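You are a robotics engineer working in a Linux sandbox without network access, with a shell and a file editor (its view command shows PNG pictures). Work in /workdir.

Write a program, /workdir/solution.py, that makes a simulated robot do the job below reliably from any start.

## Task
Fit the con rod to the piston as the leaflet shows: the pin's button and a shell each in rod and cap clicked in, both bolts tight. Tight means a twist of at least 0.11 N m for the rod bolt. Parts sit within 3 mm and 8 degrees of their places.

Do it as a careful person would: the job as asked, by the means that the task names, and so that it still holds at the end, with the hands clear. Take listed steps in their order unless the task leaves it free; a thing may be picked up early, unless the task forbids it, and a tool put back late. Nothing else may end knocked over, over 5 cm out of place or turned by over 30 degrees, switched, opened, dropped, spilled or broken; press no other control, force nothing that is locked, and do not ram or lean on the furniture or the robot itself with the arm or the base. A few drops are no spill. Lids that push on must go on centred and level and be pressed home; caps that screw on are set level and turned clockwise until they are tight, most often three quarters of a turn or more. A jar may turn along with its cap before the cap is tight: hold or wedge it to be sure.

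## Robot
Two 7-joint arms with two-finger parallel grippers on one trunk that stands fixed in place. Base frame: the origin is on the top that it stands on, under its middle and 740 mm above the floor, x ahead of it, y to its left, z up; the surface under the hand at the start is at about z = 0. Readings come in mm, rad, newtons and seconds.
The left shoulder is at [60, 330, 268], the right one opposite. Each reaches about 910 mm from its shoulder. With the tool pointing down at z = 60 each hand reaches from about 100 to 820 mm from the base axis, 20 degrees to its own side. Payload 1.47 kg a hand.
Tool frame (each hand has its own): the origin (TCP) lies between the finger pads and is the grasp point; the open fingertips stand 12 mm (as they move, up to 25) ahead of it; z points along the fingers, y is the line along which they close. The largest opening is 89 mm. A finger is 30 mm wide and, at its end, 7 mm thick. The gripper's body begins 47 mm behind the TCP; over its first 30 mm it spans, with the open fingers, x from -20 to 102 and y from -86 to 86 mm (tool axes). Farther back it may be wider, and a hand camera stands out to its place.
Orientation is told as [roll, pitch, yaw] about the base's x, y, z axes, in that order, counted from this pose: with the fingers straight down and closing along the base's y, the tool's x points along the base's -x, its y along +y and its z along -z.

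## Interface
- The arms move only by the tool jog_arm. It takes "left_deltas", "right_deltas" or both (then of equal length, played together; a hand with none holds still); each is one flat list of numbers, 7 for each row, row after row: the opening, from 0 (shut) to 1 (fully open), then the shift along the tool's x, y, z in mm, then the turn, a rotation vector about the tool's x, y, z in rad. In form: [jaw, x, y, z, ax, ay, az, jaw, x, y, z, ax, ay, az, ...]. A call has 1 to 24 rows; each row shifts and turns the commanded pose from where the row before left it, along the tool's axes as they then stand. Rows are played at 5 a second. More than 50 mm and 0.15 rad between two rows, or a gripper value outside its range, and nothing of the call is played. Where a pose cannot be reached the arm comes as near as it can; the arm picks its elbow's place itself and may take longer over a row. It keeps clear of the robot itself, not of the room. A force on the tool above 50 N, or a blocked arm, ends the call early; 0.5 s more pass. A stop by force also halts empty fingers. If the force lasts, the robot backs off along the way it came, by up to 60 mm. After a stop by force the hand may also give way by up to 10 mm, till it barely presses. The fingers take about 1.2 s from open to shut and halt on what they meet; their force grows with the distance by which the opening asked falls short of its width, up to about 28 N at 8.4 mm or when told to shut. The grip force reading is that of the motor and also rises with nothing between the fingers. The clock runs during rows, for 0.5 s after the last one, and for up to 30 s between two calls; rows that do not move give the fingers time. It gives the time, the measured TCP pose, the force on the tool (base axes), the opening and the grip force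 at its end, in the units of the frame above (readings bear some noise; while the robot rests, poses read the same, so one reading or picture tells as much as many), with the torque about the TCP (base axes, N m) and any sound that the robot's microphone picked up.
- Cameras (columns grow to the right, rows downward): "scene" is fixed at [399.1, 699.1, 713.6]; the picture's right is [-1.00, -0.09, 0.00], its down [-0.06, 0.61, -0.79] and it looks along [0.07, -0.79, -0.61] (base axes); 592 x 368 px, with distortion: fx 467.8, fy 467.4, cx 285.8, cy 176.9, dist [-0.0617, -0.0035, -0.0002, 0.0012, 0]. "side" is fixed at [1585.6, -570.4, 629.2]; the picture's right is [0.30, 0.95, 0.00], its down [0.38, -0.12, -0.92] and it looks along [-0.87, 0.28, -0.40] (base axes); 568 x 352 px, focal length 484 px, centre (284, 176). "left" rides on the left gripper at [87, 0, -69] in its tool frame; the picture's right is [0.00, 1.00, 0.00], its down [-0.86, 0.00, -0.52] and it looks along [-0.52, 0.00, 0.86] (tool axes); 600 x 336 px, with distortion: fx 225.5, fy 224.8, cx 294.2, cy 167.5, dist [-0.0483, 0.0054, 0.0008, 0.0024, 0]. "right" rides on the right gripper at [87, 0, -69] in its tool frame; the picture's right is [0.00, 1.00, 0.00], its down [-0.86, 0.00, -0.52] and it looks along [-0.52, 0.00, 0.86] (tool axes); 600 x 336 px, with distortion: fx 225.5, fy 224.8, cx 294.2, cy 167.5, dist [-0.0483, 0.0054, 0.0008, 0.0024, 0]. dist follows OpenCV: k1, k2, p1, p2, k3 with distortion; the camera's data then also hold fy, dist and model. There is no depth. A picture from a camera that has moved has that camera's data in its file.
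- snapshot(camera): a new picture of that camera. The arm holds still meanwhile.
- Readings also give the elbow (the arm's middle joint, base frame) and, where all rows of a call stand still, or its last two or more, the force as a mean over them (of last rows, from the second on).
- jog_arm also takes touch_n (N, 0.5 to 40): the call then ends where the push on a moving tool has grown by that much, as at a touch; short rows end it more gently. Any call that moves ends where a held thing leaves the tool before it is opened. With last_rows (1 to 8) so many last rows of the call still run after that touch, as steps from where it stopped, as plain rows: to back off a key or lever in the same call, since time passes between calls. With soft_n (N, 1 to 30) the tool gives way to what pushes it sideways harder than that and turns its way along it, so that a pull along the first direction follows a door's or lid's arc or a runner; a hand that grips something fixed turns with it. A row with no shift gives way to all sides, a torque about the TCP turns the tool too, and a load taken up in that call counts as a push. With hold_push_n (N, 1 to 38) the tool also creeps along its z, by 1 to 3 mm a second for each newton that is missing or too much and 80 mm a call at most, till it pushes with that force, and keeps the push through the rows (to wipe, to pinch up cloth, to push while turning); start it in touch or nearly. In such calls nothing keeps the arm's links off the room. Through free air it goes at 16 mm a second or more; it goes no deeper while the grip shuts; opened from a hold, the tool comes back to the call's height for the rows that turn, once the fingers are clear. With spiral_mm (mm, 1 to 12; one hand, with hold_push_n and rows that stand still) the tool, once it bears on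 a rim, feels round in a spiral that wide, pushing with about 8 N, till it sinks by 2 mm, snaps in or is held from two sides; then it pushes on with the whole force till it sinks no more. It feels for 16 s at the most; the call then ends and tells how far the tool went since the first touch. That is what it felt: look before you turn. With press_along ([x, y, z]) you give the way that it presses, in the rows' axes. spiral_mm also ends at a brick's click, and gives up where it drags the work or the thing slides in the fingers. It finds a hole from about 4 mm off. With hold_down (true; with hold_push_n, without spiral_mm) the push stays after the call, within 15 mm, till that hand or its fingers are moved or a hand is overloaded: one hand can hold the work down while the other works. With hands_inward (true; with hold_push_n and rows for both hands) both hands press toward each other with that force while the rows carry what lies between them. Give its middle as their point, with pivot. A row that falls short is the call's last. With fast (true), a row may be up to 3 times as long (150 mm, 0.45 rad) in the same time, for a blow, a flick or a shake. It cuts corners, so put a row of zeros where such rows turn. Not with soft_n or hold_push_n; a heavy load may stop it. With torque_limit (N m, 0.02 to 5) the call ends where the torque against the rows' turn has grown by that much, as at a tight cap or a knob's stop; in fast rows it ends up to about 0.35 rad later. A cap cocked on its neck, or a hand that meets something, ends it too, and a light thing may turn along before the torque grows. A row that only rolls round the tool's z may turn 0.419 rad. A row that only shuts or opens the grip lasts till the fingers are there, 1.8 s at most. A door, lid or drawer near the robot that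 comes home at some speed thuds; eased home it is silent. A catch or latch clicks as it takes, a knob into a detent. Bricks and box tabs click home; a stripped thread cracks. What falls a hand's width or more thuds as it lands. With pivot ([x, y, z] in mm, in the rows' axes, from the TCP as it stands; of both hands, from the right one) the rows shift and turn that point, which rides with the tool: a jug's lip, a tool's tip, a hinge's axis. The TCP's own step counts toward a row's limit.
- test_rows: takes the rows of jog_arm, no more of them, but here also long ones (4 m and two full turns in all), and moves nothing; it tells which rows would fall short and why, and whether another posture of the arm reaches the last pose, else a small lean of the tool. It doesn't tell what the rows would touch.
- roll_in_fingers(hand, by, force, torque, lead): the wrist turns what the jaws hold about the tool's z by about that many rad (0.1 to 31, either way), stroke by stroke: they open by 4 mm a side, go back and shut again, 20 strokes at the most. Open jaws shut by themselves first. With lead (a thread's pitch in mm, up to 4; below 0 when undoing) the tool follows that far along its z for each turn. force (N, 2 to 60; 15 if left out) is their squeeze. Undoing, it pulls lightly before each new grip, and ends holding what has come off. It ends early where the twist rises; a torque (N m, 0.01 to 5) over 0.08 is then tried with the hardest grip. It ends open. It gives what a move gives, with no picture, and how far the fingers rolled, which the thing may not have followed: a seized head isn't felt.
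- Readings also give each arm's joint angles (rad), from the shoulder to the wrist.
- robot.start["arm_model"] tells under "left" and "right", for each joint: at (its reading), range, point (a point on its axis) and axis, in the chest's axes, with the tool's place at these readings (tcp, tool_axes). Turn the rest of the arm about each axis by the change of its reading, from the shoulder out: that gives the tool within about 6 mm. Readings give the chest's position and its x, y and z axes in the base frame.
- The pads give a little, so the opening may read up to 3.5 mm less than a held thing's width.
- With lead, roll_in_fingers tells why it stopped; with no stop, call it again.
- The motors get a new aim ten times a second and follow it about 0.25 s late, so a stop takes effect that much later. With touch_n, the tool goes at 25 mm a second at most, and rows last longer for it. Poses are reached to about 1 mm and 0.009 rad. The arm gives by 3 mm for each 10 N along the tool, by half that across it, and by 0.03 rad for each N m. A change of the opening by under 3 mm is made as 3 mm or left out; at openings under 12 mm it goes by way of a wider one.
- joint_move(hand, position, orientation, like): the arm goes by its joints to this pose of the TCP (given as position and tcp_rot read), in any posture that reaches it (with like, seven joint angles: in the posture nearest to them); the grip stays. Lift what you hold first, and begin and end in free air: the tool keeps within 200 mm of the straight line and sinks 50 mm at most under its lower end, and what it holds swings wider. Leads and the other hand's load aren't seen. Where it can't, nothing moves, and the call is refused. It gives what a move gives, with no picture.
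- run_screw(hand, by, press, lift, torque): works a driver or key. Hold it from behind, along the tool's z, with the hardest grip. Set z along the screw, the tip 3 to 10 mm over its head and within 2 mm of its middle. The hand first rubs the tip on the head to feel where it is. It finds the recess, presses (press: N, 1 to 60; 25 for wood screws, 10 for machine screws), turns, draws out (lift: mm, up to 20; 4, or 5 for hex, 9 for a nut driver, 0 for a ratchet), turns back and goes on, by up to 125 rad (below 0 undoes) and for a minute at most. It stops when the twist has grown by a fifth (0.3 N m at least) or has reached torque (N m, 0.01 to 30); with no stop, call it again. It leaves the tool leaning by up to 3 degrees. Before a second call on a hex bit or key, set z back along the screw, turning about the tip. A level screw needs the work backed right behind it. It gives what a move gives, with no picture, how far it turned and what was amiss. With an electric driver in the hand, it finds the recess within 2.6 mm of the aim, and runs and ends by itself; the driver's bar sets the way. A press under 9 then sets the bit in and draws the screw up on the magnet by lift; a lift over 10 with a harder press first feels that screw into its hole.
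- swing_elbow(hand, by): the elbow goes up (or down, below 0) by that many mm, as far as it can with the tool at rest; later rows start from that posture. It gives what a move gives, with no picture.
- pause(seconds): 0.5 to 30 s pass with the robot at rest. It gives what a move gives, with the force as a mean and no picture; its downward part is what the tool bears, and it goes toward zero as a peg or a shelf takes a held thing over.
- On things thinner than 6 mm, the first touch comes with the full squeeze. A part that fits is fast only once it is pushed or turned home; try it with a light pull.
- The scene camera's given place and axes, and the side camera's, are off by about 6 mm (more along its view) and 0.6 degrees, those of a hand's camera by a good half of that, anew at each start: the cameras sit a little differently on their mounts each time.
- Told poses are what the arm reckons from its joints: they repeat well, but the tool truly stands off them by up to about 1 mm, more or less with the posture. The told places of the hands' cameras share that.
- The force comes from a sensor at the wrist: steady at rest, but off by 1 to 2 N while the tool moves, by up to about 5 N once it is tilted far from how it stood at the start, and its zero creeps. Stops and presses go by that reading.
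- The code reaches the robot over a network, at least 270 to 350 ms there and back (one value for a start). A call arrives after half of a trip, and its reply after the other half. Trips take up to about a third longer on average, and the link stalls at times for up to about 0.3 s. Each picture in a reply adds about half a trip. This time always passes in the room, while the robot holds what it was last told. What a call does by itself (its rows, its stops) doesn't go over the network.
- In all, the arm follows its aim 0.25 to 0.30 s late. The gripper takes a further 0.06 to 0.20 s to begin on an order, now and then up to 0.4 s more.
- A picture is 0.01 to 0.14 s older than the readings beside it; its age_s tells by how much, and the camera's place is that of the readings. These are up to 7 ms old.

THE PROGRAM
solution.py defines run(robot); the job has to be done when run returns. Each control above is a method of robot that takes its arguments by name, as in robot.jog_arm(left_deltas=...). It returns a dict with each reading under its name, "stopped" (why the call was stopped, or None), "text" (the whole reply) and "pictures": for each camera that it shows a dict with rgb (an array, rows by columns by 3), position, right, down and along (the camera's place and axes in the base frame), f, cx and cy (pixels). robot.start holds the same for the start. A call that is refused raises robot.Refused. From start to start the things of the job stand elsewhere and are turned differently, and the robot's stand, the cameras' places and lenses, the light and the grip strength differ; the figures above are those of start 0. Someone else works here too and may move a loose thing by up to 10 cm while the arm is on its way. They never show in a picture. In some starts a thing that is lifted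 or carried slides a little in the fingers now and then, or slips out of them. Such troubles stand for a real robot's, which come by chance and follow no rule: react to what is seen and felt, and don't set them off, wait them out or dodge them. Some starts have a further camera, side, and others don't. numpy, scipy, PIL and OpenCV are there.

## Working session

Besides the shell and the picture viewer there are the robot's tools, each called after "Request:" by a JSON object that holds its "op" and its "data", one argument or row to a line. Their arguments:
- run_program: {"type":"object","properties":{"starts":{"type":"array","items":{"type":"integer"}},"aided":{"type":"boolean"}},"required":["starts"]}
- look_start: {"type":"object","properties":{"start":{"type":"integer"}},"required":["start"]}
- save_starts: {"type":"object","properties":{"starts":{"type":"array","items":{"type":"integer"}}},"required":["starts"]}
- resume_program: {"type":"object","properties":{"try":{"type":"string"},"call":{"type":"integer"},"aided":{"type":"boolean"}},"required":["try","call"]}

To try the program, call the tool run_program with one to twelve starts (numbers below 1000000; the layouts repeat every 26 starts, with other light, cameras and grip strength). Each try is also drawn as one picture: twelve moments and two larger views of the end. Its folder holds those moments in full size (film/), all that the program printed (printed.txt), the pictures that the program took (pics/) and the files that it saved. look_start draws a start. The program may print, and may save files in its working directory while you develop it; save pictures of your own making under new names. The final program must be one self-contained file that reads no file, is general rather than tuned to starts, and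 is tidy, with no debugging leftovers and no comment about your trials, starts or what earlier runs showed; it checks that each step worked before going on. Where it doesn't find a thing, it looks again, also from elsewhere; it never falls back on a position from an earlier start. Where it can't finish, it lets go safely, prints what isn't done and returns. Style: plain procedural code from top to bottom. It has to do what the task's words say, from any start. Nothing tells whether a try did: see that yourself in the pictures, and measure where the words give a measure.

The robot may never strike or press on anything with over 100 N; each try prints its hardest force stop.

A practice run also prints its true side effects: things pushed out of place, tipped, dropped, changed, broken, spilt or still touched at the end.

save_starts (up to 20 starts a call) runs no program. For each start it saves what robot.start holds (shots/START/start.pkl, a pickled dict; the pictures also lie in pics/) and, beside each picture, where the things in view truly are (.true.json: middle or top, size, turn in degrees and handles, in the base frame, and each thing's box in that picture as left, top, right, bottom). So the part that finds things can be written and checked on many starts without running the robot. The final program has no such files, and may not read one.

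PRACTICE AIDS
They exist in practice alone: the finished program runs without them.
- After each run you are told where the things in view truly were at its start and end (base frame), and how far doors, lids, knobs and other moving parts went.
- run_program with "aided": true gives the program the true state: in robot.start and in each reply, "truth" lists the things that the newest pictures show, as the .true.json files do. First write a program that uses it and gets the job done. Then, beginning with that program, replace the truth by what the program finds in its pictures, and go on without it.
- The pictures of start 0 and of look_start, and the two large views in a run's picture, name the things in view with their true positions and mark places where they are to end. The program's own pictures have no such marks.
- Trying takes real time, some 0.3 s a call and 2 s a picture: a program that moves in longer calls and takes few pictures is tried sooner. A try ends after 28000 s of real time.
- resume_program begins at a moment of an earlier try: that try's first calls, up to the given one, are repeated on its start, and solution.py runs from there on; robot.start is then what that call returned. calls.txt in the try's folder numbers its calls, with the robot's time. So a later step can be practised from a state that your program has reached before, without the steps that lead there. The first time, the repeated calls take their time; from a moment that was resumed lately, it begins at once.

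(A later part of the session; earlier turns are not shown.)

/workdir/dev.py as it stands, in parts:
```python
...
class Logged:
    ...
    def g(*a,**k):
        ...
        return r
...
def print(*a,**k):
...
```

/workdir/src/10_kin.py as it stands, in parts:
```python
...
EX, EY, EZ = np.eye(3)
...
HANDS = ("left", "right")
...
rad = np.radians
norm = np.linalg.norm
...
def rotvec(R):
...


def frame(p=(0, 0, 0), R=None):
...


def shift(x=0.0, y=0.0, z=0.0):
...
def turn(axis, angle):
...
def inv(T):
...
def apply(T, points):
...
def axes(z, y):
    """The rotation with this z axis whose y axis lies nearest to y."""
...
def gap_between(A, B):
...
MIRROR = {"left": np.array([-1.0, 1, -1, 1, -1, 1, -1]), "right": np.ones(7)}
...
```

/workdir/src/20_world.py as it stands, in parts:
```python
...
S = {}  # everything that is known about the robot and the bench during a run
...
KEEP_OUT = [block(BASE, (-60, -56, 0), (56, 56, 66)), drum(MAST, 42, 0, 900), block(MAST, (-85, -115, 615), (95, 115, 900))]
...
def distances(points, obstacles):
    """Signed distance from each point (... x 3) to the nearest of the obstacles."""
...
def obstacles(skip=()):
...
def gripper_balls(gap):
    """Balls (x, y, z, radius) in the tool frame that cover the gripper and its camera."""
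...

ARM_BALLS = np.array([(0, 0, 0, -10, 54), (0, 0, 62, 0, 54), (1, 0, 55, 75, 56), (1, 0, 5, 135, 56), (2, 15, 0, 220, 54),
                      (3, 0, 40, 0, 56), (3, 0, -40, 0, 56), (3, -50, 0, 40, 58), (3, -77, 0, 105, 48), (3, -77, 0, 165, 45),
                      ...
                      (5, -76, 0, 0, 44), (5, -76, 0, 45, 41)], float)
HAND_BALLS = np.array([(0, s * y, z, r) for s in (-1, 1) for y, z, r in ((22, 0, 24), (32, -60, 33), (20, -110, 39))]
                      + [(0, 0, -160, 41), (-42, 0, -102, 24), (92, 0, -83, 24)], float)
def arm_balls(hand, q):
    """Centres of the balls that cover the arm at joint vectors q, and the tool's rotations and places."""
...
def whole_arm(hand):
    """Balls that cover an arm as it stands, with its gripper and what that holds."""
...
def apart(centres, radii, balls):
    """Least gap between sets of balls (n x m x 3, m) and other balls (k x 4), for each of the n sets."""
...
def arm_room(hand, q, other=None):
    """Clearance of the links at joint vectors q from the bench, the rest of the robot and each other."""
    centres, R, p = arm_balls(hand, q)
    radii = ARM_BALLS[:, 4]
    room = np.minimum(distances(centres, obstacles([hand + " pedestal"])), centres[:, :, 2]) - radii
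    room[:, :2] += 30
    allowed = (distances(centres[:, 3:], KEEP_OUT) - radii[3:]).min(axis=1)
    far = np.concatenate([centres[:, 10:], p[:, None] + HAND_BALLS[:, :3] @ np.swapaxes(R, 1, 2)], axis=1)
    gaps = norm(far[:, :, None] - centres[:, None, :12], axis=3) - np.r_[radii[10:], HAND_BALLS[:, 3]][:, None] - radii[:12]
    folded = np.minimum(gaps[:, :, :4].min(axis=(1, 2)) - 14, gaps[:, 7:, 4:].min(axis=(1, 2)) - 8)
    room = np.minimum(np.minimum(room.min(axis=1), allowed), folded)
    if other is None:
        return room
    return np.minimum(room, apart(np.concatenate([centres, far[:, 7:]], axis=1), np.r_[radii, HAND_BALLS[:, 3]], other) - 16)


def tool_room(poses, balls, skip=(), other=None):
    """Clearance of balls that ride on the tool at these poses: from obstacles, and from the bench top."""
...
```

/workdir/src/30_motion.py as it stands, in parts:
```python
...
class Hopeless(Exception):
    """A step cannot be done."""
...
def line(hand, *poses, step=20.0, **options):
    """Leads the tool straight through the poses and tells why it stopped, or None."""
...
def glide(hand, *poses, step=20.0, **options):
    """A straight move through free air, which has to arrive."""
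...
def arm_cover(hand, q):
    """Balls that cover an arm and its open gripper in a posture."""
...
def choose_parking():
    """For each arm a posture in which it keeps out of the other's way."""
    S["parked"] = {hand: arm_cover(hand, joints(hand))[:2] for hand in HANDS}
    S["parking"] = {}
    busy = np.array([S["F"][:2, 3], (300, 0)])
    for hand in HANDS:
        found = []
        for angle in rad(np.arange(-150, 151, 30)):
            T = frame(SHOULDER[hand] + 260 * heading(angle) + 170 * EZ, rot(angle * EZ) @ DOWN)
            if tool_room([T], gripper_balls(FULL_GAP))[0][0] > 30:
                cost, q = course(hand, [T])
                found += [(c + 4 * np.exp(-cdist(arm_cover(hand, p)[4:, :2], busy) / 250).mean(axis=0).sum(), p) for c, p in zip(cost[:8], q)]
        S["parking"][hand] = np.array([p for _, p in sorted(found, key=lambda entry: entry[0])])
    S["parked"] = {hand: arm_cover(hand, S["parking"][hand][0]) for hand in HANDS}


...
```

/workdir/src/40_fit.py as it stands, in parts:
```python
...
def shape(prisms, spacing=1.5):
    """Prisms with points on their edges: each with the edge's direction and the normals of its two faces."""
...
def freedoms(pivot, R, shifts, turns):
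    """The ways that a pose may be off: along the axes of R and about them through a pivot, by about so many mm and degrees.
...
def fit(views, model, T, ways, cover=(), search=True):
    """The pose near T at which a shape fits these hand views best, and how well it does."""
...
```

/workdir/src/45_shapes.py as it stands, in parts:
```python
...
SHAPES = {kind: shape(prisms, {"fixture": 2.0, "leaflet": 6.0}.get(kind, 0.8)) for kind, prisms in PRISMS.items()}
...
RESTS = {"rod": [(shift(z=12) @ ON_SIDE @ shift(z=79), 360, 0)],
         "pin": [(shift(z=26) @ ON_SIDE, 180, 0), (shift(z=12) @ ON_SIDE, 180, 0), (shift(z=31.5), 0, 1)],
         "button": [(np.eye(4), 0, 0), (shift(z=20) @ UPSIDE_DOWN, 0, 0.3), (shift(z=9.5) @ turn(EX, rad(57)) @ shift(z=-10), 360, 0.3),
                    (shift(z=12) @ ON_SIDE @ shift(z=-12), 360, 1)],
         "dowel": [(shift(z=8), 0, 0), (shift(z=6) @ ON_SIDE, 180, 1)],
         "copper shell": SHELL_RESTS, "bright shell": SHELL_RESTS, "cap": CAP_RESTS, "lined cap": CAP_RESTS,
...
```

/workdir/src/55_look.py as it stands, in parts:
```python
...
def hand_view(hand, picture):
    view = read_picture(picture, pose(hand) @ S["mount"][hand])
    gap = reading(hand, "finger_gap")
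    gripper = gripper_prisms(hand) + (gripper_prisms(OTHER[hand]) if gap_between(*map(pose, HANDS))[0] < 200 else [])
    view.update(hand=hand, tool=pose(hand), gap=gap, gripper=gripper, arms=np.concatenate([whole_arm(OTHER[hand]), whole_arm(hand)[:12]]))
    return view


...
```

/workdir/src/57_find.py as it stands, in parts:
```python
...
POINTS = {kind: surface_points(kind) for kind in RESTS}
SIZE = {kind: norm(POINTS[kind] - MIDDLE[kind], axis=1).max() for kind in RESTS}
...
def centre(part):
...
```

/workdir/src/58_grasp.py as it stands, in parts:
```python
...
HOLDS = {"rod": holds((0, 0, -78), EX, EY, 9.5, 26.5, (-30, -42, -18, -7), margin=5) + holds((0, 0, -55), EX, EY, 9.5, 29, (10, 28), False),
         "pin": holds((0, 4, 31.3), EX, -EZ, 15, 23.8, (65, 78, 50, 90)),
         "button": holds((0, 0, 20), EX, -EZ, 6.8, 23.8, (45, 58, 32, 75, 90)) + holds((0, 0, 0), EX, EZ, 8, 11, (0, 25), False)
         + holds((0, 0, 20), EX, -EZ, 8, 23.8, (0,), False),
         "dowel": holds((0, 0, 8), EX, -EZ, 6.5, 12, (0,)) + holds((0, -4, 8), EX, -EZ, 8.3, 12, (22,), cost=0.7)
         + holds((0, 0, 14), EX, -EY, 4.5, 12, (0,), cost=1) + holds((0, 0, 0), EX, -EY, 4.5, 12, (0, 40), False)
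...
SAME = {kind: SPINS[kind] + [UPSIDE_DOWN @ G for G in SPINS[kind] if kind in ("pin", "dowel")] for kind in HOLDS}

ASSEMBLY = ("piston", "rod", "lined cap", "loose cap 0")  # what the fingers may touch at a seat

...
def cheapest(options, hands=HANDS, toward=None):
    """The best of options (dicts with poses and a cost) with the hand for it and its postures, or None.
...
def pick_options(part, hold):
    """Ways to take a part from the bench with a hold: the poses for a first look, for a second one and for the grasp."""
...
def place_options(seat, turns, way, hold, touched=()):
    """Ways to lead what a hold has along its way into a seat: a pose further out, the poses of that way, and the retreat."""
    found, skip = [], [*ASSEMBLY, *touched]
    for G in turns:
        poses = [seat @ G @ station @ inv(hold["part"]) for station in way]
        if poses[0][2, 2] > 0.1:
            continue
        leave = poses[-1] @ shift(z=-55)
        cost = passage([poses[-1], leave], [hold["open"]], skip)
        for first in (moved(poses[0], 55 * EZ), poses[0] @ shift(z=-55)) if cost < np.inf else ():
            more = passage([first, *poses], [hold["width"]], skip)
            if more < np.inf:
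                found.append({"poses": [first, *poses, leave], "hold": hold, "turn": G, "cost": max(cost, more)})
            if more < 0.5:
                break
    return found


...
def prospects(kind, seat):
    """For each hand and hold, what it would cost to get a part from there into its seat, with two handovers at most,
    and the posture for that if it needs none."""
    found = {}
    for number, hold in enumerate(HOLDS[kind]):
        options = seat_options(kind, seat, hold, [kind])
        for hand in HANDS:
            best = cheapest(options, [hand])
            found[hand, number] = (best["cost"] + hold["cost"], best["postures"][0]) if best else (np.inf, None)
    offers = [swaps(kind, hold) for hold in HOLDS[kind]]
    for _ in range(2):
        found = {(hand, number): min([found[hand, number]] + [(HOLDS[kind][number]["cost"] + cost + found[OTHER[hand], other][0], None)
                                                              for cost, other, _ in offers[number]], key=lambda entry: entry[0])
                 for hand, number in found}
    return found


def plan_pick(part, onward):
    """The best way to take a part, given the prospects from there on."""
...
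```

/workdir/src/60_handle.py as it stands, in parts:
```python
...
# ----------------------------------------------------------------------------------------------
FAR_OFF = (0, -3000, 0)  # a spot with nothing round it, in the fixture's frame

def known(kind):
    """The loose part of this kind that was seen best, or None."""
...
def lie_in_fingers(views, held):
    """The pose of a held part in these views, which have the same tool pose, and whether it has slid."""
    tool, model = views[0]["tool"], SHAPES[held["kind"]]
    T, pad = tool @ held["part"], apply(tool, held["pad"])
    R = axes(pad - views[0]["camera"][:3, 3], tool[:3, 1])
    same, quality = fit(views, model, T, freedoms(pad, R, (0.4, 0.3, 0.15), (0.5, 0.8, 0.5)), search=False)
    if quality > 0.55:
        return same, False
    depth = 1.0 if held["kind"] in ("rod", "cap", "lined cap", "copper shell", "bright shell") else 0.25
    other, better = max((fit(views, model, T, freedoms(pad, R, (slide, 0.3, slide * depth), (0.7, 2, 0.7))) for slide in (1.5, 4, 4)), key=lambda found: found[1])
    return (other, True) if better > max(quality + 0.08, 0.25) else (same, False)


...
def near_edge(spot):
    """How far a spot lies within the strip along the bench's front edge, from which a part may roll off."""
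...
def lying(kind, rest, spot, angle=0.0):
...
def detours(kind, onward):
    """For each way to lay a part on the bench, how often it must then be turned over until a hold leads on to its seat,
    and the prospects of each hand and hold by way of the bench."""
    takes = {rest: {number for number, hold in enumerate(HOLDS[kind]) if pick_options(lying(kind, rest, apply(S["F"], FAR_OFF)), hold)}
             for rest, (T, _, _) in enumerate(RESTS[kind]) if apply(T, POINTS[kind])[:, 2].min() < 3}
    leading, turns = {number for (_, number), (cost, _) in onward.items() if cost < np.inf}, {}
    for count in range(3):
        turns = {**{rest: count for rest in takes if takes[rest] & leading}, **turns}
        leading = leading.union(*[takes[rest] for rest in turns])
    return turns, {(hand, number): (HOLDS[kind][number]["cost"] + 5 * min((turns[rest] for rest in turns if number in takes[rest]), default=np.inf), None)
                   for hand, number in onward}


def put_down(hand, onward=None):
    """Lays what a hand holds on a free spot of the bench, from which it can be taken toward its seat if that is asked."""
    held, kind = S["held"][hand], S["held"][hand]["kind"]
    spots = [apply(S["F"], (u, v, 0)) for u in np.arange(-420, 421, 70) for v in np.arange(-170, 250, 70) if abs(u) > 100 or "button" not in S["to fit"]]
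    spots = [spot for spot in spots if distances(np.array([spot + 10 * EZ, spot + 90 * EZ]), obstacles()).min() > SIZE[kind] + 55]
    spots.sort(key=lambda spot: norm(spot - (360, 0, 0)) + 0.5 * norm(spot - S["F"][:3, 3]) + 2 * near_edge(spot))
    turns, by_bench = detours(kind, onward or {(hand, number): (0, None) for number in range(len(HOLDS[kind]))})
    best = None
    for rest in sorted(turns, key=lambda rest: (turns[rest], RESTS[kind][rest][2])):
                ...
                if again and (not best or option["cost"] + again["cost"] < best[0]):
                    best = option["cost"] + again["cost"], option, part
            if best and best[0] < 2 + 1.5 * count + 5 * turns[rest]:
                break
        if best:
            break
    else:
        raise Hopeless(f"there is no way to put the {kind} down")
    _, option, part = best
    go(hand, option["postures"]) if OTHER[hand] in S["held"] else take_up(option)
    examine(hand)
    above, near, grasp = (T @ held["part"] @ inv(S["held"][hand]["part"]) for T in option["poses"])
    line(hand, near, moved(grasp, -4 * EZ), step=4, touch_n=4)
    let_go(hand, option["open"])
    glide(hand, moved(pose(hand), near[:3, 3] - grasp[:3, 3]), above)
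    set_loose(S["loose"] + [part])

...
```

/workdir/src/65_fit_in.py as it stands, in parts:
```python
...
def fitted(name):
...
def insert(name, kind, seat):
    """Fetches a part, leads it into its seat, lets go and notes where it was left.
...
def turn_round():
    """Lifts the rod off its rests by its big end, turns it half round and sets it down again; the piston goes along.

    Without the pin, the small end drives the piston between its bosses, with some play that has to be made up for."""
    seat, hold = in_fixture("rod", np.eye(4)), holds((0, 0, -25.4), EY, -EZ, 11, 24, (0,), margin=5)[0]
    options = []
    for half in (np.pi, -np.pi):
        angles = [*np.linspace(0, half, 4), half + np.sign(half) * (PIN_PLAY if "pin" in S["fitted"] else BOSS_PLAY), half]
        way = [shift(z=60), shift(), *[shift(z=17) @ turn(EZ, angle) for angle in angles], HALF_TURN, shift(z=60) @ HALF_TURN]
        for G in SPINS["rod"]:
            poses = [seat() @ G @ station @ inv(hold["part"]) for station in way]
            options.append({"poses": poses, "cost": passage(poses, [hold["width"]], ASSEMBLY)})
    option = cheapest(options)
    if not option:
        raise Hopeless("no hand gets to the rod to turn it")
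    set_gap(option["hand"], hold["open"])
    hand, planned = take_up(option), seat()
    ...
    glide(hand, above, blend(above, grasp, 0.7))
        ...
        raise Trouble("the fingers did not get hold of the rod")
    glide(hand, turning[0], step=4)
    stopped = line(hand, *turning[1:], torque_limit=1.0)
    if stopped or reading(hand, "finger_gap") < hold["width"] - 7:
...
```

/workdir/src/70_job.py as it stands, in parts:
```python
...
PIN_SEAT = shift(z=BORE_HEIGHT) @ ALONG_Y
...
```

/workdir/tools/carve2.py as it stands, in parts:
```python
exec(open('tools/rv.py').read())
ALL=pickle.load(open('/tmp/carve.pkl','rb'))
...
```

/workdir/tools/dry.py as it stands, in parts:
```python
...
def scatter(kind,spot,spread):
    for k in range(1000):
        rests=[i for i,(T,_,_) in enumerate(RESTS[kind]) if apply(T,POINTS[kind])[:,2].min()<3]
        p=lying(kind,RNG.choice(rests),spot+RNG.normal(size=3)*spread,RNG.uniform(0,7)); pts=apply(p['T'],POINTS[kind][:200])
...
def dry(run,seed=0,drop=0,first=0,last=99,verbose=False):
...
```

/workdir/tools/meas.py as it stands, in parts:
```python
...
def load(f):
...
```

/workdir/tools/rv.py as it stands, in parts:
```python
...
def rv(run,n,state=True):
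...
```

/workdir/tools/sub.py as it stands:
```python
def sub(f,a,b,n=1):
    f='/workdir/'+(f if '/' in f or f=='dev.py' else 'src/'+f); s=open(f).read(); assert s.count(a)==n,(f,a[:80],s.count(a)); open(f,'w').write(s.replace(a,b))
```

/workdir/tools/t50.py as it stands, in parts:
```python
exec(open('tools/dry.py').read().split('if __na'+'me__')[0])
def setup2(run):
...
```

View /workdir/v/a.png

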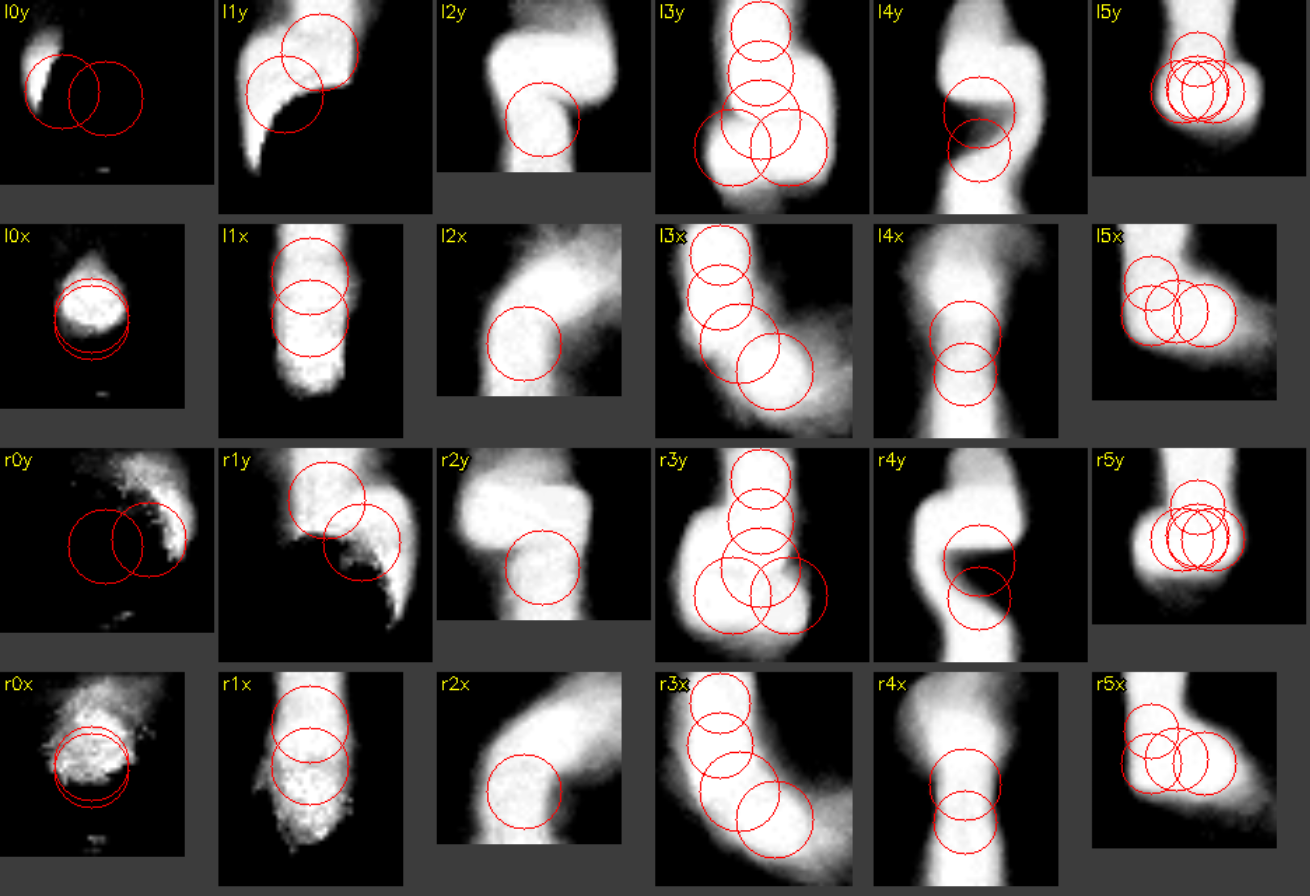

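```bash
cd /workdir; python3 - <<'E'
import sys; sys.path.insert(0,'tools')
from sub import sub
s=open('src/20_world.py').read(); a=s.index('ARM_BALLS = '); b=s.index('HAND_BALLS = ')
s=s[:a]+'''# Balls that cover the right arm: the link that each rides on, its place there, and its radius.
ARM_BALLS = np.array([(0, 0, 0, -10, 54), (0, 0, 75, 0, 57), (1, 0, 78, 55, 54), (1, 0, 70, 105, 56), (1, 0, 5, 135, 56), (2, 8, 0, 215, 52),
                      (3, 0, 22, 0, 56), (3, 0, -25, 0, 57), (3, 0, -68, 0, 55), (3, -36, -68, 45, 55), (3, -66, -56, 82, 53),
                      (3, -72, 0, 88, 54), (3, -77, 0, 150, 47), (4, 0, 0, -142, 46), (4, 0, -42, -100, 42), (4, 0, -57, -52, 42),
                      (5, 0, -52, 0, 46), (5, 0, 22, 0, 48), (5, -40, 0, 5, 46), (5, -76, 0, 0, 44), (5, -76, 0, 45, 41)], float)
LINK = ARM_BALLS[:, 0]
'''+s[b:]
open('src/20_world.py','w').write(s)
sub('src/20_world.py','''    room[:, :2] += 30
    allowed = (distances(centres[:, 3:], KEEP_OUT) - radii[3:]).min(axis=1)
    far = np.concatenate([centres[:, 10:], p[:, None] + HAND_BALLS[:, :3] @ np.swapaxes(R, 1, 2)], axis=1)
    gaps = norm(far[:, :, None] - centres[:, None, :12], axis=3) - np.r_[radii[10:], HAND_BALLS[:, 3]][:, None] - radii[:12]
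    folded = np.minimum(gaps[:, :, :4].min(axis=(1, 2)) - 14, gaps[:, 7:, 4:].min(axis=(1, 2)) - 8)
    room = np.minimum(np.minimum(room.min(axis=1), allowed), folded)
    if other is None:
        return room
    return np.minimum(room, apart(np.concatenate([centres, far[:, 7:]], axis=1), np.r_[radii, HAND_BALLS[:, 3]], other) - 16)
''','''    room[:, LINK == 0] += 30
    allowed = (distances(centres[:, LINK > 1], KEEP_OUT) - radii[LINK > 1]).min(axis=1)
    centres = np.concatenate([centres, p[:, None] + HAND_BALLS[:, :3] @ np.swapaxes(R, 1, 2)], axis=1)
    radii, link = np.r_[radii, HAND_BALLS[:, 3]], np.r_[LINK, [7] * len(HAND_BALLS)]
    outer, inner = np.nonzero(link[:, None] - link >= 3)
    folded = (norm(centres[:, outer] - centres[:, inner], axis=2) - radii[outer] - radii[inner]).min(axis=1) - 8
    room = np.minimum(np.minimum(room.min(axis=1), allowed), folded)
    return room if other is None else np.minimum(room, apart(centres, radii, other) - 12)
''')
sub('src/55_look.py','whole_arm(hand)[:12]','whole_arm(hand)[np.flatnonzero(LINK < 5)]')
sub('src/30_motion.py','arm_cover(hand, p)[4:, :2]','arm_cover(hand, p)[5:, :2]')
sub('src/58_grasp.py','''ASSEMBLY = ("piston", "rod", "lined cap", "loose cap 0")''','''ASSEMBLY = ("piston", "rod", "lined cap")''')
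sub('src/58_grasp.py','''    found, skip = [], [*ASSEMBLY, *touched]
''','''    found, skip = [], [*ASSEMBLY, *touched] + [part["name"] for part in S["loose"] if gap_between(part["T"], seat)[0] < 5]
''')
E
grep -n "ARM_BALLS\|\[:12\]\|\[:2\] for" src/*.py | cut -c1-170; sed -i 's/^for h in HANDS:\n    row/XX/' tools/carve2.py; python3 tools/carve2.py; cat > tools/t54.py <<'E'
exec(open('tools/rv.py').read())
# folded clearance of all postures that the robot has really stood in
res=[]
for f in glob.glob('runs/03[1-8]*/jm.txt'):
    for l in open(f):
        w=l.split(); q=np.array(w[9:16],float)*MIRROR[w[1]]; res.append((w[1],q))
for h in HANDS:
    q=np.array([r[1] for r in res if r[0]==h]); c,R,p=arm_balls(h,q)
    c=np.concatenate([c,p[:,None]+HAND_BALLS[:,:3]@np.swapaxes(R,1,2)],1); r=np.r_[ARM_BALLS[:,4],HAND_BALLS[:,3]]; link=np.r_[LINK,[7]*len(HAND_BALLS)]
    o,i=np.nonzero(link[:,None]-link>=3); g=norm(c[:,o]-c[:,i],axis=2)-r[o]-r[i]; m=g.min(1); k=g.argmin(1)
    from collections import Counter
    print(h,len(q),np.percentile(m,[0,1,5,25,50]).round(),Counter((int(o[a]),int(i[a])) for a in k[m<15]).most_common(6))
E
python3 tools/t54.py
```

```text
src/20_world.py:86:ARM_BALLS = np.array([(0, 0, 0, -10, 54), (0, 0, 75, 0, 57), (1, 0, 78, 55, 54), (1, 0, 70, 105, 56), (1, 0, 5, 135, 56), (2, 8, 0, 215, 52),
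src/20_world.py:90:LINK = ARM_BALLS[:, 0]
src/20_world.py:99:    return np.stack([ps[int(b[0])] + Rs[int(b[0])] @ (b[1:4] * side) for b in ARM_BALLS], axis=1), Rs[6], ps[6]
src/20_world.py:106:    return np.concatenate([np.c_[centres[0], ARM_BALLS[:, 4]], np.c_[tool[:, :3] @ R[0].T + p[0], tool[:, 3]]])
src/20_world.py:125:    radii = ARM_BALLS[:, 4]
src/30_motion.py:259:    return np.concatenate([np.c_[centres[0], ARM_BALLS[:, 4]], np.c_[tool[:, :3] @ R[0].T + p[0], tool[:, 3]]])
src/30_motion.py:264:    S["parked"] = {hand: arm_cover(hand, joints(hand))[:2] for hand in HANDS}
src/60_handle.py:219:        second, theirs = course(taker, taking, other=arm_cover(giver, mine[0])[:len(ARM_BALLS)]) if len(mine) else ([], [])
left 2280 [13. 33. 48. 68. 80.] [((14, 2), 1)]
right 3702 [16. 36. 52. 71. 80.] []
```

View /workdir/v/a.png

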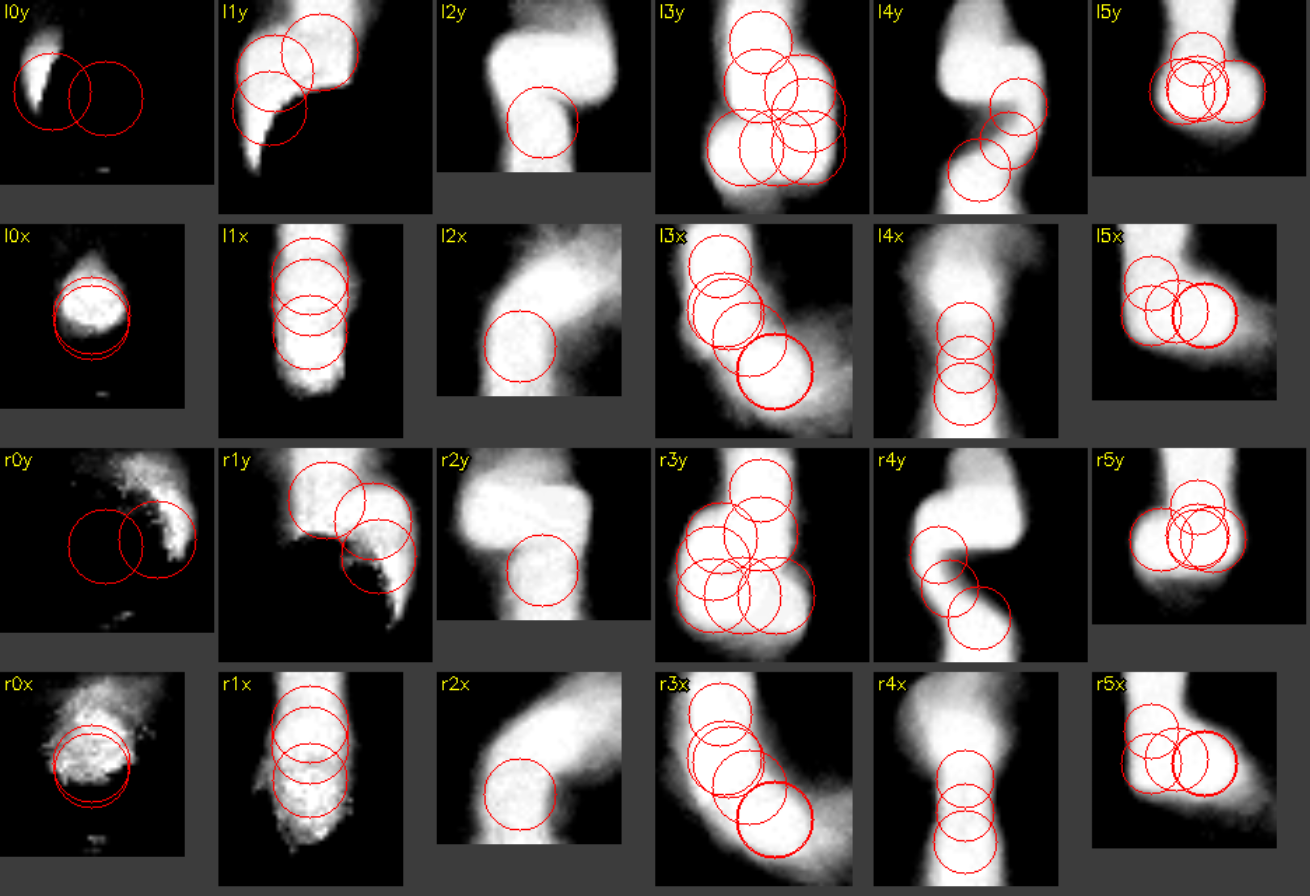

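```bash
cd /workdir; sed -i 's/radii\[inner\]).min(axis=1) - 8/radii[inner]).min(axis=1) - 10/' src/20_world.py; python3 tools/t52.py | tail -8 | grep -v "^8" | cut -c1-60; ls runs/037_start15/views | tr '\n' ' '; ls runs/037_start15/dbg | tr '\n' ' '; python3 - <<'E'
import cv2,numpy as np,glob
fs=[f for f in sorted(glob.glob('/workdir/runs/037_start15/dbg/*examine*')) if int(f.split('/')[-1][:3])>130]
ims=[cv2.imread(f) for f in fs]; h=max(i.shape[0] for i in ims)
cv2.imwrite('/workdir/v/a.png',np.hstack([np.pad(i,((0,h-i.shape[0]),(0,4),(0,0))) for i in ims]))
E
```

```text
    [(90, 'leaflet', 16), (143, 'cartons', 1), (143, 'holder
    [(16, 'leaflet', 16), (143, 'cartons', 1), (143, 'holder
    [(93, 'leaflet', 16), (143, 'cartons', 1), (143, 'holder
    [(25, 'leaflet', 16), (143, 'cartons', 1), (143, 'holder
003.pkl 005.pkl 008.pkl 010.pkl 018.pkl 023.pkl 026.pkl 036.pkl 042.pkl 047.pkl 065.pkl 067.pkl 072.pkl 088.pkl 090.pkl 093.pkl 105.pkl 114.pkl 131.pkl 133.pkl 138.pkl 145.pkl 152.pkl 161.pkl 065_identify.png 067_identify.png 072_examine.png 091_examine.png 091_refresh.png 093_examine.png 093_refresh.png 105_refresh.png 114_refresh.png 131_identify.png 133_identify.png 138_examine.png 145_examine.png 145_refresh.png 152_examine.png 152_refresh.png 161_examine.png 161_refresh.png 
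```

View /workdir/v/a.png

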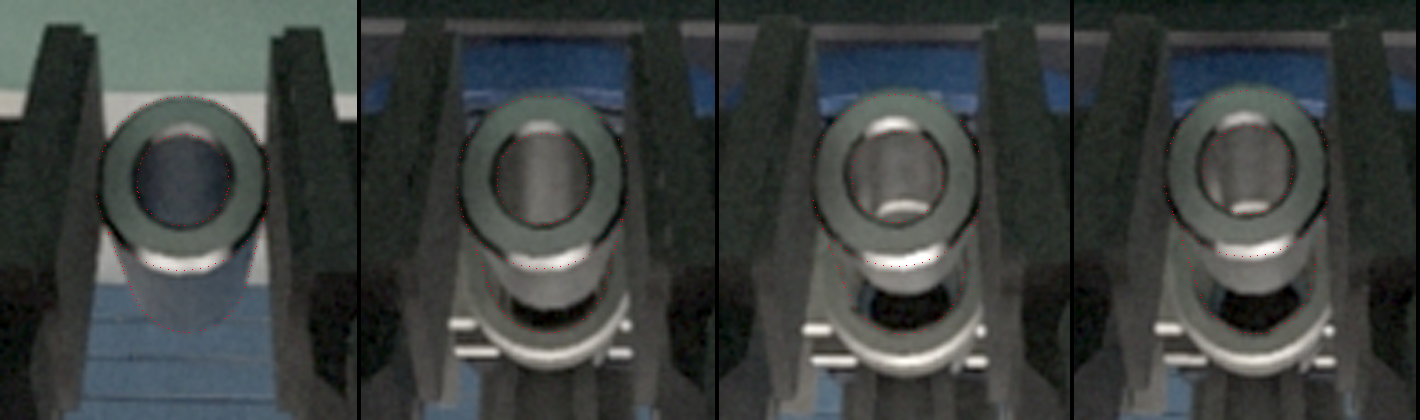

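```bash
cd /workdir; cat > tools/t55.py <<'E'
import re,glob,numpy as np,sys
from collections import defaultdict
R=defaultdict(list)
for f in sorted(glob.glob('runs/%s/log.txt'%sys.argv[1])):
    n=0
    for l in open(f):
        m=re.match(r'(\d+) ',l)
        if m: n=int(m[1])
        m=re.search(r'# examine ([a-z ]+) \[(.*?)\] TRUE \[(.*?)\] tilt (\d+)/(\d+)',l)
        if m:
            e=np.array(m[3].split(),float); t,u=int(m[4]),int(m[5]); t=min(t,180-t); R[m[1]].append((np.linalg.norm(e),abs(t-u),f[5:-8],n,e,t,u,np.array(m[2].split(),float)))
for k,r in R.items():
    print(k,len(r),'err',np.percentile([a[0] for a in r],[50,90]).round(1),'tilt',np.percentile([a[1] for a in r],[50,90]),'slides',sum(np.abs(a[7][:3]).max()>2 or np.abs(a[7][3:]).max()>4 for a in r))
    for a in r:
        if a[0]>2.6 or a[1]>4: print('     ',a[2],a[3],a[4],a[5],a[6])
E
python3 tools/t55.py '03[1-7]*'
```

```text
rod 63 err [0.8 1.5] tilt [0. 1.] slides 8
      032_start17 62 [-4.  -0.7 26.3] 55 90
      032_start17 64 [-2.8  0.3 26. ] 55 90
      032_start17 101 [ 0.2  0.5 19. ] 64 90
      032_start17 105 [-1.2 -0.2 19. ] 63 90
      033_start23 127 [ 0.6 -0.5 -2.9] 85 86
      033_start23 138 [ 1.3 -0.1 -3. ] 2 1
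pin 50 err [1.2 2.2] tilt [0. 1.] slides 1
      037_start15 152 [4.  0.5 2.4] 83 90
      037_start15 161 [3.4 0.6 2.2] 85 89
button 45 err [1.1 1.7] tilt [1.  2.6] slides 0
      033_start19 388 [-2.8 -0.1 -0.7] 90 88
dowel 58 err [0.8 1.3] tilt [1. 3.] slides 0
copper shell 27 err [0.9 1.5] tilt [0. 1.] slides 2
      031_start5 267 [ 1.2  1.3 -1.9] 10 4
      031_start5 272 [ 0.8  1.5 -1.9] 7 0
bright shell 25 err [0.7 1.3] tilt [0. 0.] slides 0
lined cap 40 err [1.  1.6] tilt [0.  0.1] slides 1
bolt 45 err [1.1 2.6] tilt [1.  3.6] slides 1
      037_start19 451 [-124.7  -26.9    4.3] 80 83
      037_start23 564 [ 0.2  0.6 -0.7] 90 85
      037_start23 569 [ 0.3 -0.5 -0.9] 5 0
      037_start23 578 [-2.7  0.2 -2.5] 5 1
      037_start23 590 [-2.7 -0.1 -0.3] 9 1
      037_start23 592 [-2.6 -0.1 -1. ] 8 1
      037_start23 606 [-4.6  0.4  0. ] 86 87
```

```bash
cd /workdir; cat > tools/t56.py <<'E'
exec(open('tools/rv.py').read())
import re
def cases(pat,kinds):
    for f in sorted(glob.glob('runs/%s/log.txt'%pat)):
        n=0; snaps=[]
        for l in open(f):
            m=re.match(r'(\d+) snapshot',l)
            if m: snaps.append(int(m[1]))
            m=re.search(r'# examine ([a-z ]+) \[(.*?)\] TRUE \[(.*?)\] tilt (\d+)/(\d+)',l)
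            if m and m[1] in kinds: t=int(m[4]); yield f[5:-8],snaps[-1],m[1],min(t,180-t),int(m[5])
def scan(view,held):
    tool,model=view['tool'],SHAPES[held['kind']]; T,pad=tool@held['part'],apply(tool,held['pad']); R=axes(pad-view['camera'][:3,3],tool[:3,1]); out=[]
    for a in np.arange(-15,15.1,2.5):
        G=frame(pad)@turn(tool[:3,1],rad(a))@frame(-pad)@T
        X,q=fit([view],model,G,freedoms(pad,R,(.6,.3,.2),(.5,1,.5)),search=False); out.append((q,np.degrees(rotvec(X[:3,:3]@T[:3,:3].T))@tool[:3,1],np.degrees(np.arccos(min(abs(X[2,2]),1)))))
    return np.array(out)
if sys.argv[0].endswith('t56.py'):
  for run,n,kind,t,u in cases(sys.argv[1],sys.argv[2].split(',')):
    try: v=rv(run,n)
    except FileNotFoundError: continue
    if v['hand'] not in S['held']: continue
    held=S['held'][v['hand']]; o=scan(v,held); b=o[o[:,0].argmax()]
    hn=[i for i,h in enumerate(HOLDS[kind]) if np.allclose(h['part'],held['meant'])]
    if abs(b[1])>2.5 or abs(t-u)>2: print(run,n,kind,hn,'true',t,'was',u,'scan tilt %.0f turn %.1f gain %.3f q %.2f'%(b[2],b[1],b[0]-o[6,0],b[0]))
E
OMP_NUM_THREADS=1 python3 tools/t56.py '03[1-7]*' pin > /tmp/a.txt & OMP_NUM_THREADS=1 python3 tools/t56.py '03[1-7]*' bolt; wait; cat /tmp/a.txt
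```

```text
031_start10 445 bolt [0] true 1 was 0 scan tilt 5 turn 4.7 gain 0.130 q 0.49
031_start12 340 bolt [3] true 85 was 85 scan tilt 80 turn -4.9 gain 0.002 q 0.64
031_start12 347 bolt [3] true 1 was 1 scan tilt 8 turn -7.5 gain 0.018 q 0.60
031_start12 381 bolt [3] true 85 was 85 scan tilt 82 turn -2.6 gain 0.018 q 0.62
031_start12 386 bolt [3] true 0 was 0 scan tilt 8 turn -7.6 gain 0.007 q 0.51
031_start5 423 bolt [3] true 0 was 0 scan tilt 9 turn -9.3 gain 0.011 q 0.59
031_start5 507 bolt [0] true 2 was 0 scan tilt 12 turn 12.5 gain 0.092 q 0.41
031_start8 368 bolt [3] true 84 was 85 scan tilt 80 turn -4.8 gain 0.012 q 0.61
031_start8 379 bolt [3] true 0 was 0 scan tilt 7 turn -7.6 gain 0.043 q 0.54
037_start11 472 bolt [1] true 0 was 0 scan tilt 12 turn -12.5 gain 0.026 q 0.59
037_start13 425 bolt [0] true 2 was 0 scan tilt 15 turn 15.2 gain 0.127 q 0.49
037_start13 458 bolt [0] true 1 was 1 scan tilt 16 turn -15.4 gain 0.017 q 0.35
037_start19 451 bolt [1] true 80 was 83 scan tilt 81 turn -2.5 gain 0.007 q 0.03
037_start19 509 bolt [0] true 0 was 0 scan tilt 13 turn 12.4 gain 0.085 q 0.49
037_start21 487 bolt [4] true 2 was 0 scan tilt 7 turn 7.2 gain 0.006 q 0.43
037_start21 521 bolt [0] true 1 was 1 scan tilt 3 turn -3.2 gain 0.017 q 0.36
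037_start23 530 bolt [0] true 84 was 83 scan tilt 80 turn 2.5 gain 0.022 q 0.32
037_start23 564 bolt [3] true 90 was 85 scan tilt 87 turn 2.5 gain 0.005 q 0.52
037_start23 569 bolt [3] true 5 was 0 scan tilt 5 turn -5.2 gain 0.045 q 0.45
037_start23 578 bolt [3] true 5 was 1 scan tilt 5 turn 5.0 gain 0.001 q 0.43
037_start23 589 bolt [3] true 9 was 1 scan tilt 3 turn -2.4 gain 0.005 q 0.42
037_start23 592 bolt [3] true 8 was 1 scan tilt 6 turn 7.3 gain 0.017 q 0.50
037_start23 605 bolt [3] true 86 was 87 scan tilt 88 turn 7.5 gain 0.040 q 0.21
037_start23 625 bolt [3] true 1 was 1 scan tilt 8 turn -7.5 gain 0.008 q 0.54
037_start15 145 pin [1] true 87 was 89 scan tilt 86 turn 3.6 gain 0.036 q 0.45
037_start15 152 pin [1] true 83 was 90 scan tilt 83 turn 6.7 gain 0.034 q 0.47
037_start15 161 pin [1] true 85 was 89 scan tilt 84 turn 5.3 gain 0.123 q 0.52
037_start21 120 pin [1] true 86 was 89 scan tilt 86 turn 4.2 gain 0.120 q 0.50
037_start23 175 pin [1] true 90 was 90 scan tilt 83 turn -7.3 gain 0.017 q 0.46
```

```bash
cd /workdir; cat > tools/t57.py <<'E'
exec(open('tools/rv.py').read())
v=rv('037_start15',161); S['failures']=0; hand='left'; held=S['held'][hand]; kind='pin'
seat=fitted('piston')@PIN_SEAT; on=prospects(kind,seat); print(detours(kind,on)[0])
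spots = [apply(S["F"], (u, v, 0)) for u in np.arange(-420, 421, 70) for v in np.arange(-170, 250, 70) if abs(u) > 100]
spots = [spot for spot in spots if distances(np.array([spot + 10 * EZ, spot + 90 * EZ]), obstacles()).min() > SIZE[kind] + 55]
print(len(spots))
for rest in (1,2):
  for n,h in enumerate(HOLDS['pin']+[held]):
    part=lying(kind,rest,apply(S['F'],FAR_OFF)); o=pick_options(part,h)
    g=[part['T']@G@inv(h['part']) for G in SAME[kind]]; g=min(g,key=lambda T:T[2,2])
    print(rest,n,len(o),round(g[2,2],2),round(tool_room([g], gripper_balls(h["width"])[:20])[1][0],1),end=' | ')
  print()
print(held['part'].round(2))
E
python3 tools/t57.py
```

```text
{1: 0, 2: 0}
8
1 0 0 -0.91 -4.9 | 1 1 0 -0.91 -4.9 | 1 2 2 -0.98 0.6 | 1 3 2 -0.98 0.6 | 1 4 0 -0.77 -10.5 | 1 5 0 -0.77 -10.5 | 1 6 2 -1.0 5.8 | 1 7 2 -1.0 5.8 | 1 8 0 -0.91 -5.7 | 
2 0 0 -0.42 47.9 | 2 1 0 -0.42 47.9 | 2 2 0 -0.21 47.8 | 2 3 0 -0.21 47.8 | 2 4 12 -0.64 48.0 | 2 5 12 -0.64 48.0 | 2 6 0 -0.0 47.6 | 2 7 0 -0.0 47.6 | 2 8 0 -0.41 48.4 | 
[[ -0.     0.41   0.91 -32.38]
 [  1.     0.     0.    -0.05]
 [ -0.     0.91  -0.41  25.65]
 [  0.     0.     0.     1.  ]]
```

```bash
cd /workdir; f=runs/037_start19/log.txt; n=$(grep -n "did not arrive" $f | head -1 | cut -d: -f1); sed -n "$((n-12)),$((n))p" $f | cut -c1-170; for r in 19 23; do f=runs/037_start$r/log.txt; for n in $(grep -n "not get hold" $f | cut -d: -f1); do echo "-- $r"; sed -n "$((n-9)),$((n))p" $f | grep -v snapshot | cut -c1-170; done; done
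```

```text
180 joint r [224.4 -44.6 290.9] f [0.3 -0.4 0.3] g 34.0  dq 0.01
181 joint r [208.5 -49.3 302.4] f [0.3 0.2 0.2] g 34.0  dq 0.03
182 joint r [208.8 -48.8 242.6] f [0.1 -0.2 -0.3] g 34.0  dq 0.05
183 snapshot right
  # refresh [ 0.41 -0.04 -0.61] pis: [-0.2 -0.1 0.0 -0.0 -0.0 -178.9] rod: [-0.4 -0.5 193.6 -0.0 0.3 179.8] [91.0 45.0] [0.75 0.75] 
184 jog_a r r: 4 [209.1 -49.7 199.6] f [0.1 0.1 0.2] g 34.0  
185 jog_a r r: 1 [208.5 -48.9 199.9] f [-0.1 0.1 0.2] g 34.0  
186 jog_a r r: 1 [209.9 -49.6 198.7] f [0.4 0.3 0.2] g 34.0  
187 jog_a r r: 5 touc: 5 [208.0 -48.9 182.1] f [0.0 0.5 0.1] g 34.0  
188 jog_a r r: 2 [208.9 -49.1 181.8] f [2.5 -0.2 0.2] g 24.0  
189 jog_a r r: 5 [207.3 -50.4 194.7] f [0.0 0.4 -10.8] g 24.0  
190 jog_a r r: 2 [210.0 -48.4 203.0] f [0.0 0.2 -11.0] g 24.0  
!!! setting the piston as it stood: the right hand did not arrive None; trying again
-- 19
  # identify dowel 0 0.37 [ 296. -218.  8.] [ 0. -0. -0.] TRUE [ 0.3 -0.4 0.4] tilt 0/0 [0.17 0.25 0.3 0.29] 
244 jog_a r r: 3 [295.5 -217.6 83.5] f [0.4 0.2 0.2] g 28.1  
  # identify dowel 0 0.39 [ 296. -218.  8.] [-0.2 -0.2 -0.1] TRUE [ 0.5 -0.2 0.5] tilt 0/0 [0.32 0.32 0.2 0.21] 
246 jog_a r r: 1 [295.5 -217.7 83.7] f [0.2 0.4 0.2] g 28.1  
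247 jog_a r r: 13 touc: 5 [295.6 -217.7 33.7] f [0.2 0.6 0.1] g 28.1  
248 jog_a r r: 2 [295.6 -217.7 33.8] f [0.4 0.5 0.1] g 0.0  
249 jog_a r r: 2 [295.6 -217.7 33.7] f [0.4 0.4 -0.2] g 28.1  
250 jog_a r r: 6 [295.2 -217.3 143.7] f [0.2 0.1 -0.1] g 28.1  
!!! the second dowel: the fingers did not get hold of the dowel; trying again
-- 23
  # review [bol0 28 pin0 28 cap0 25 bol0 25 cop0 25 bri0 25 dow0 29 but0 25 dow0 26] 
  # identify pin 0 0.28 [129. 171. 25.] [-0.2 0. -0.3] TRUE [1.4 0.2 1. ] tilt 90/90 [0.27 0.42 0.15 0.24] 
132 jog_a l l: 4 [168.3 164.7 84.4] f [-0.1 -0.1 -0.3] g 30.8 [head pan tilt: [0.995 1.019]] 
  # identify pin 0 0.25 [129. 171. 26.] [0.4 0.1 0.8] TRUE [1. 0.2 0.3] tilt 90/90 [0.21 0.23 0.13 0.19] 
134 jog_a l l: 1 [168.2 164.8 85.6] f [0.0 -0.3 -0.1] g 30.8 [head pan tilt: [0.995 1.019]] 
135 jog_a l l: 13 touc: 5 [168.5 164.6 53.4] f [0.5 -1.6 0.2] g 30.8 stopped in row 10 left hand: touch [head pan tilt: [0.995 1.019]] 
136 jog_a l l: 2 [168.4 164.6 53.4] f [0.0 -1.4 0.1] g 30.8 [head pan tilt: [0.995 1.019]] 
137 jog_a l l: 5 [168.2 165.7 145.3] f [0.1 -0.5 -0.5] g 30.8 [head pan tilt: [0.995 1.019]] 
!!! the pin: the fingers did not get hold of the pin; trying again
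-- 23
  # identify button 0 0.6 [ 91. 458. 10.] [0. 0. 0.] TRUE [0. 0.1 0.5] tilt 0/0 [0.76 0.76] 
199 jog_a l l: 3 [94.0 463.0 89.9] f [-0.8 -1.0 0.3] g 40.0 [head pan tilt: [0.995 1.019]] 
  # identify button 0 0.55 [ 91. 458.  9.] [-0.1 -0.1 -0.2] TRUE [0.1 0.2 0.7] tilt 0/0 [0.67 0.67] 
201 jog_a l l: 1 [94.7 464.6 90.3] f [-0.7 -0.5 0.2] g 40.0 [head pan tilt: [0.995 1.019]] 
202 jog_a l l: 13 touc: 5 [94.3 464.4 40.5] f [-0.5 -0.5 0.1] g 40.0 [head pan tilt: [0.995 1.019]] 
203 jog_a l l: 2 [94.3 464.6 40.6] f [-0.6 -0.3 0.1] g 0.0 [head pan tilt: [0.995 1.019]] 
204 jog_a l l: 2 [94.3 464.6 40.6] f [-0.4 -0.4 0.1] g 40.0 [head pan tilt: [0.995 1.019]] 
205 jog_a l l: 6 [94.3 464.2 150.7] f [-0.7 -0.4 0.2] g 40.0 [head pan tilt: [0.995 1.019]] 
!!! the pins button: the fingers did not get hold of the button; trying again
```

```bash
cd /workdir; python3 - <<'E'
import sys; sys.path.insert(0,'tools')
from sub import sub
sub('src/65_fit_in.py','''    glide(hand, turning[0], step=4)
''','''    for _ in range(2):
        line(hand, turning[0], step=4, touch_n=30)
''')
sub('src/65_fit_in.py','shift(z=17) @ turn(EZ, angle)','shift(z=18) @ turn(EZ, angle)')
sub('src/60_handle.py','''    if quality > 0.55:
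        return same, False
''','''    if held["kind"] == "pin":
        swung = (frame(pad) @ turn(tool[:3, 1], angle) @ frame(-pad) @ T for angle in rad([-12, -9, -6, -3, 3, 6, 9, 12]))
        other, better = max((fit(views, model, X, freedoms(pad, R, (0.6, 0.3, 0.2), (0.5, 1, 0.5)), search=False) for X in swung), key=lambda found: found[1])
        if better > max(quality + 0.02, 0.35) and gap_between(same, other)[1] > 0.04:
            return other, True
    if quality > 0.55:
        return same, False
''')
sub('src/60_handle.py','''             for rest, (T, _, _) in enumerate(RESTS[kind]) if apply(T, POINTS[kind])[:, 2].min() < 3}''','''             for rest in range(len(RESTS[kind]))}''')
s=open('src/60_handle.py').read(); a=s.index('def put_down'); b=s.index('    _, option, part = best')
s=s[:a]+'''def free_places(kind, rest):
    """Ways for a part to lie in one of its rests, for each of the handiest free spots. The pin's first rest is its cradle."""
    if (kind, rest) == ("pin", 0):
        return [[lying(kind, rest, apply(S["F"], CRADLE), rotvec(S["F"][:3, :3])[2])]]
    spots = [apply(S["F"], (u, v, 0)) for u in np.arange(-420, 421, 35) for v in np.arange(-170, 250, 35) if abs(u) > 100 or "button" not in S["to fit"]]
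    room = distances(np.array([[spot + 10 * EZ, spot + 90 * EZ] for spot in spots]), obstacles()).min(axis=1) - SIZE[kind]
    costs = [norm(spot - (360, 0, 0)) + 0.5 * norm(spot - S["F"][:3, 3]) + 2 * near_edge(spot) + 8 * max(60 - r, 0) for spot, r in zip(spots, room)]
    chosen = []
    for number in np.argsort(costs):
        if room[number] > 30 and len(chosen) < 10 and all(norm(spots[number] - spot) > 65 for spot in chosen):
            chosen.append(spots[number])
    return [[lying(kind, rest, spot, angle) for angle in rad(np.arange(0, 360, 60))] for spot in chosen]


def put_down(hand, onward=None):
    """Lays what a hand holds on a free spot of the bench, from which it can be taken toward its seat if that is asked."""
    held, kind = S["held"][hand], S["held"][hand]["kind"]
    turns, by_bench = detours(kind, onward or {(hand, number): (0, None) for number in range(len(HOLDS[kind]))})
    best = None
    for rest in sorted(turns, key=lambda rest: (turns[rest], RESTS[kind][rest][2])):
        for count, parts in enumerate(free_places(kind, rest)):
            for part in parts:
                option = cheapest(pick_options(part, held), [hand])
                again = option and (plan_pick(part, by_bench if turns[rest] else onward) if onward else {"cost": 0.0})
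                if again and (not best or option["cost"] + again["cost"] < best[0]):
                    best = option["cost"] + again["cost"], option, part
            if best and best[0] < 2 + 1.5 * count + 5 * turns[rest]:
                break
        if best:
            break
    else:
        raise Hopeless(f"there is no way to put the {kind} down")
'''+s[b:]
s=s.replace("FAR_OFF = (0, -3000, 0)  # a spot with nothing round it, in the fixture's frame","CRADLE, FAR_OFF = (180, -80, 0), (0, -3000, 0)  # in the fixture's frame: the pin's cradle, and a spot with nothing round it")
open('src/60_handle.py','w').write(s)
sub('tools/dry.py',"if apply(T,POINTS[kind])[:,2].min()<3]","if apply(T,POINTS[kind])[:,2].min()<3]")
E
cat >> tools/t57.py <<'E'
print(apply(inv(S['F']),known('pin')['T'][:3,3]) if known('pin') else '')
p=free_places('pin',0)[0][0]; print(centre(p),p['T'][:3,2]); o=cheapest(pick_options(p,held),[hand]); print(o and o['cost'])
d=pickle.load(open('runs/037_start15/step2.pkl','rb'))['S']; q=[x for x in d['loose'] if x['kind']=='pin'][0]; print(centre(q),q['T'][:3,2])
for n in (145,152):
    v=rv('037_start15',n); T,s=lie_in_fingers([v],S['held']['left']); print(s,np.degrees(np.arccos(abs(T[2,2]))))
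E
python3 tools/t57.py | tail -6; ls runs/*/step0.pkl | sed 's/runs.//; s/.step0.pkl//' | tr '\n' ' '
```

```text
[  78.87 -179.69   26.  ] [-1. -0.  0.]
1.8159632323296764
[  78.29 -177.97   25.61] [1.   0.01 0.  ]
True 86.58727773458232
True 83.23934263532777
021_start0 024_start0 024_start2 025_start0 025_start1 025_start3 025_start5 025_start6 025_start9 028_start0 028_start1 028_start3 028_start4 028_start5 028_start6 031_start10 031_start12 031_start14 031_start5 031_start7 031_start8 032_start14 032_start16 032_start17 032_start20 032_start22 032_start24 033_start11 033_start15 033_start18 033_start19 033_start21 033_start23 037_start11 037_start13 037_start15 037_start19 037_start21 037_start23 
```

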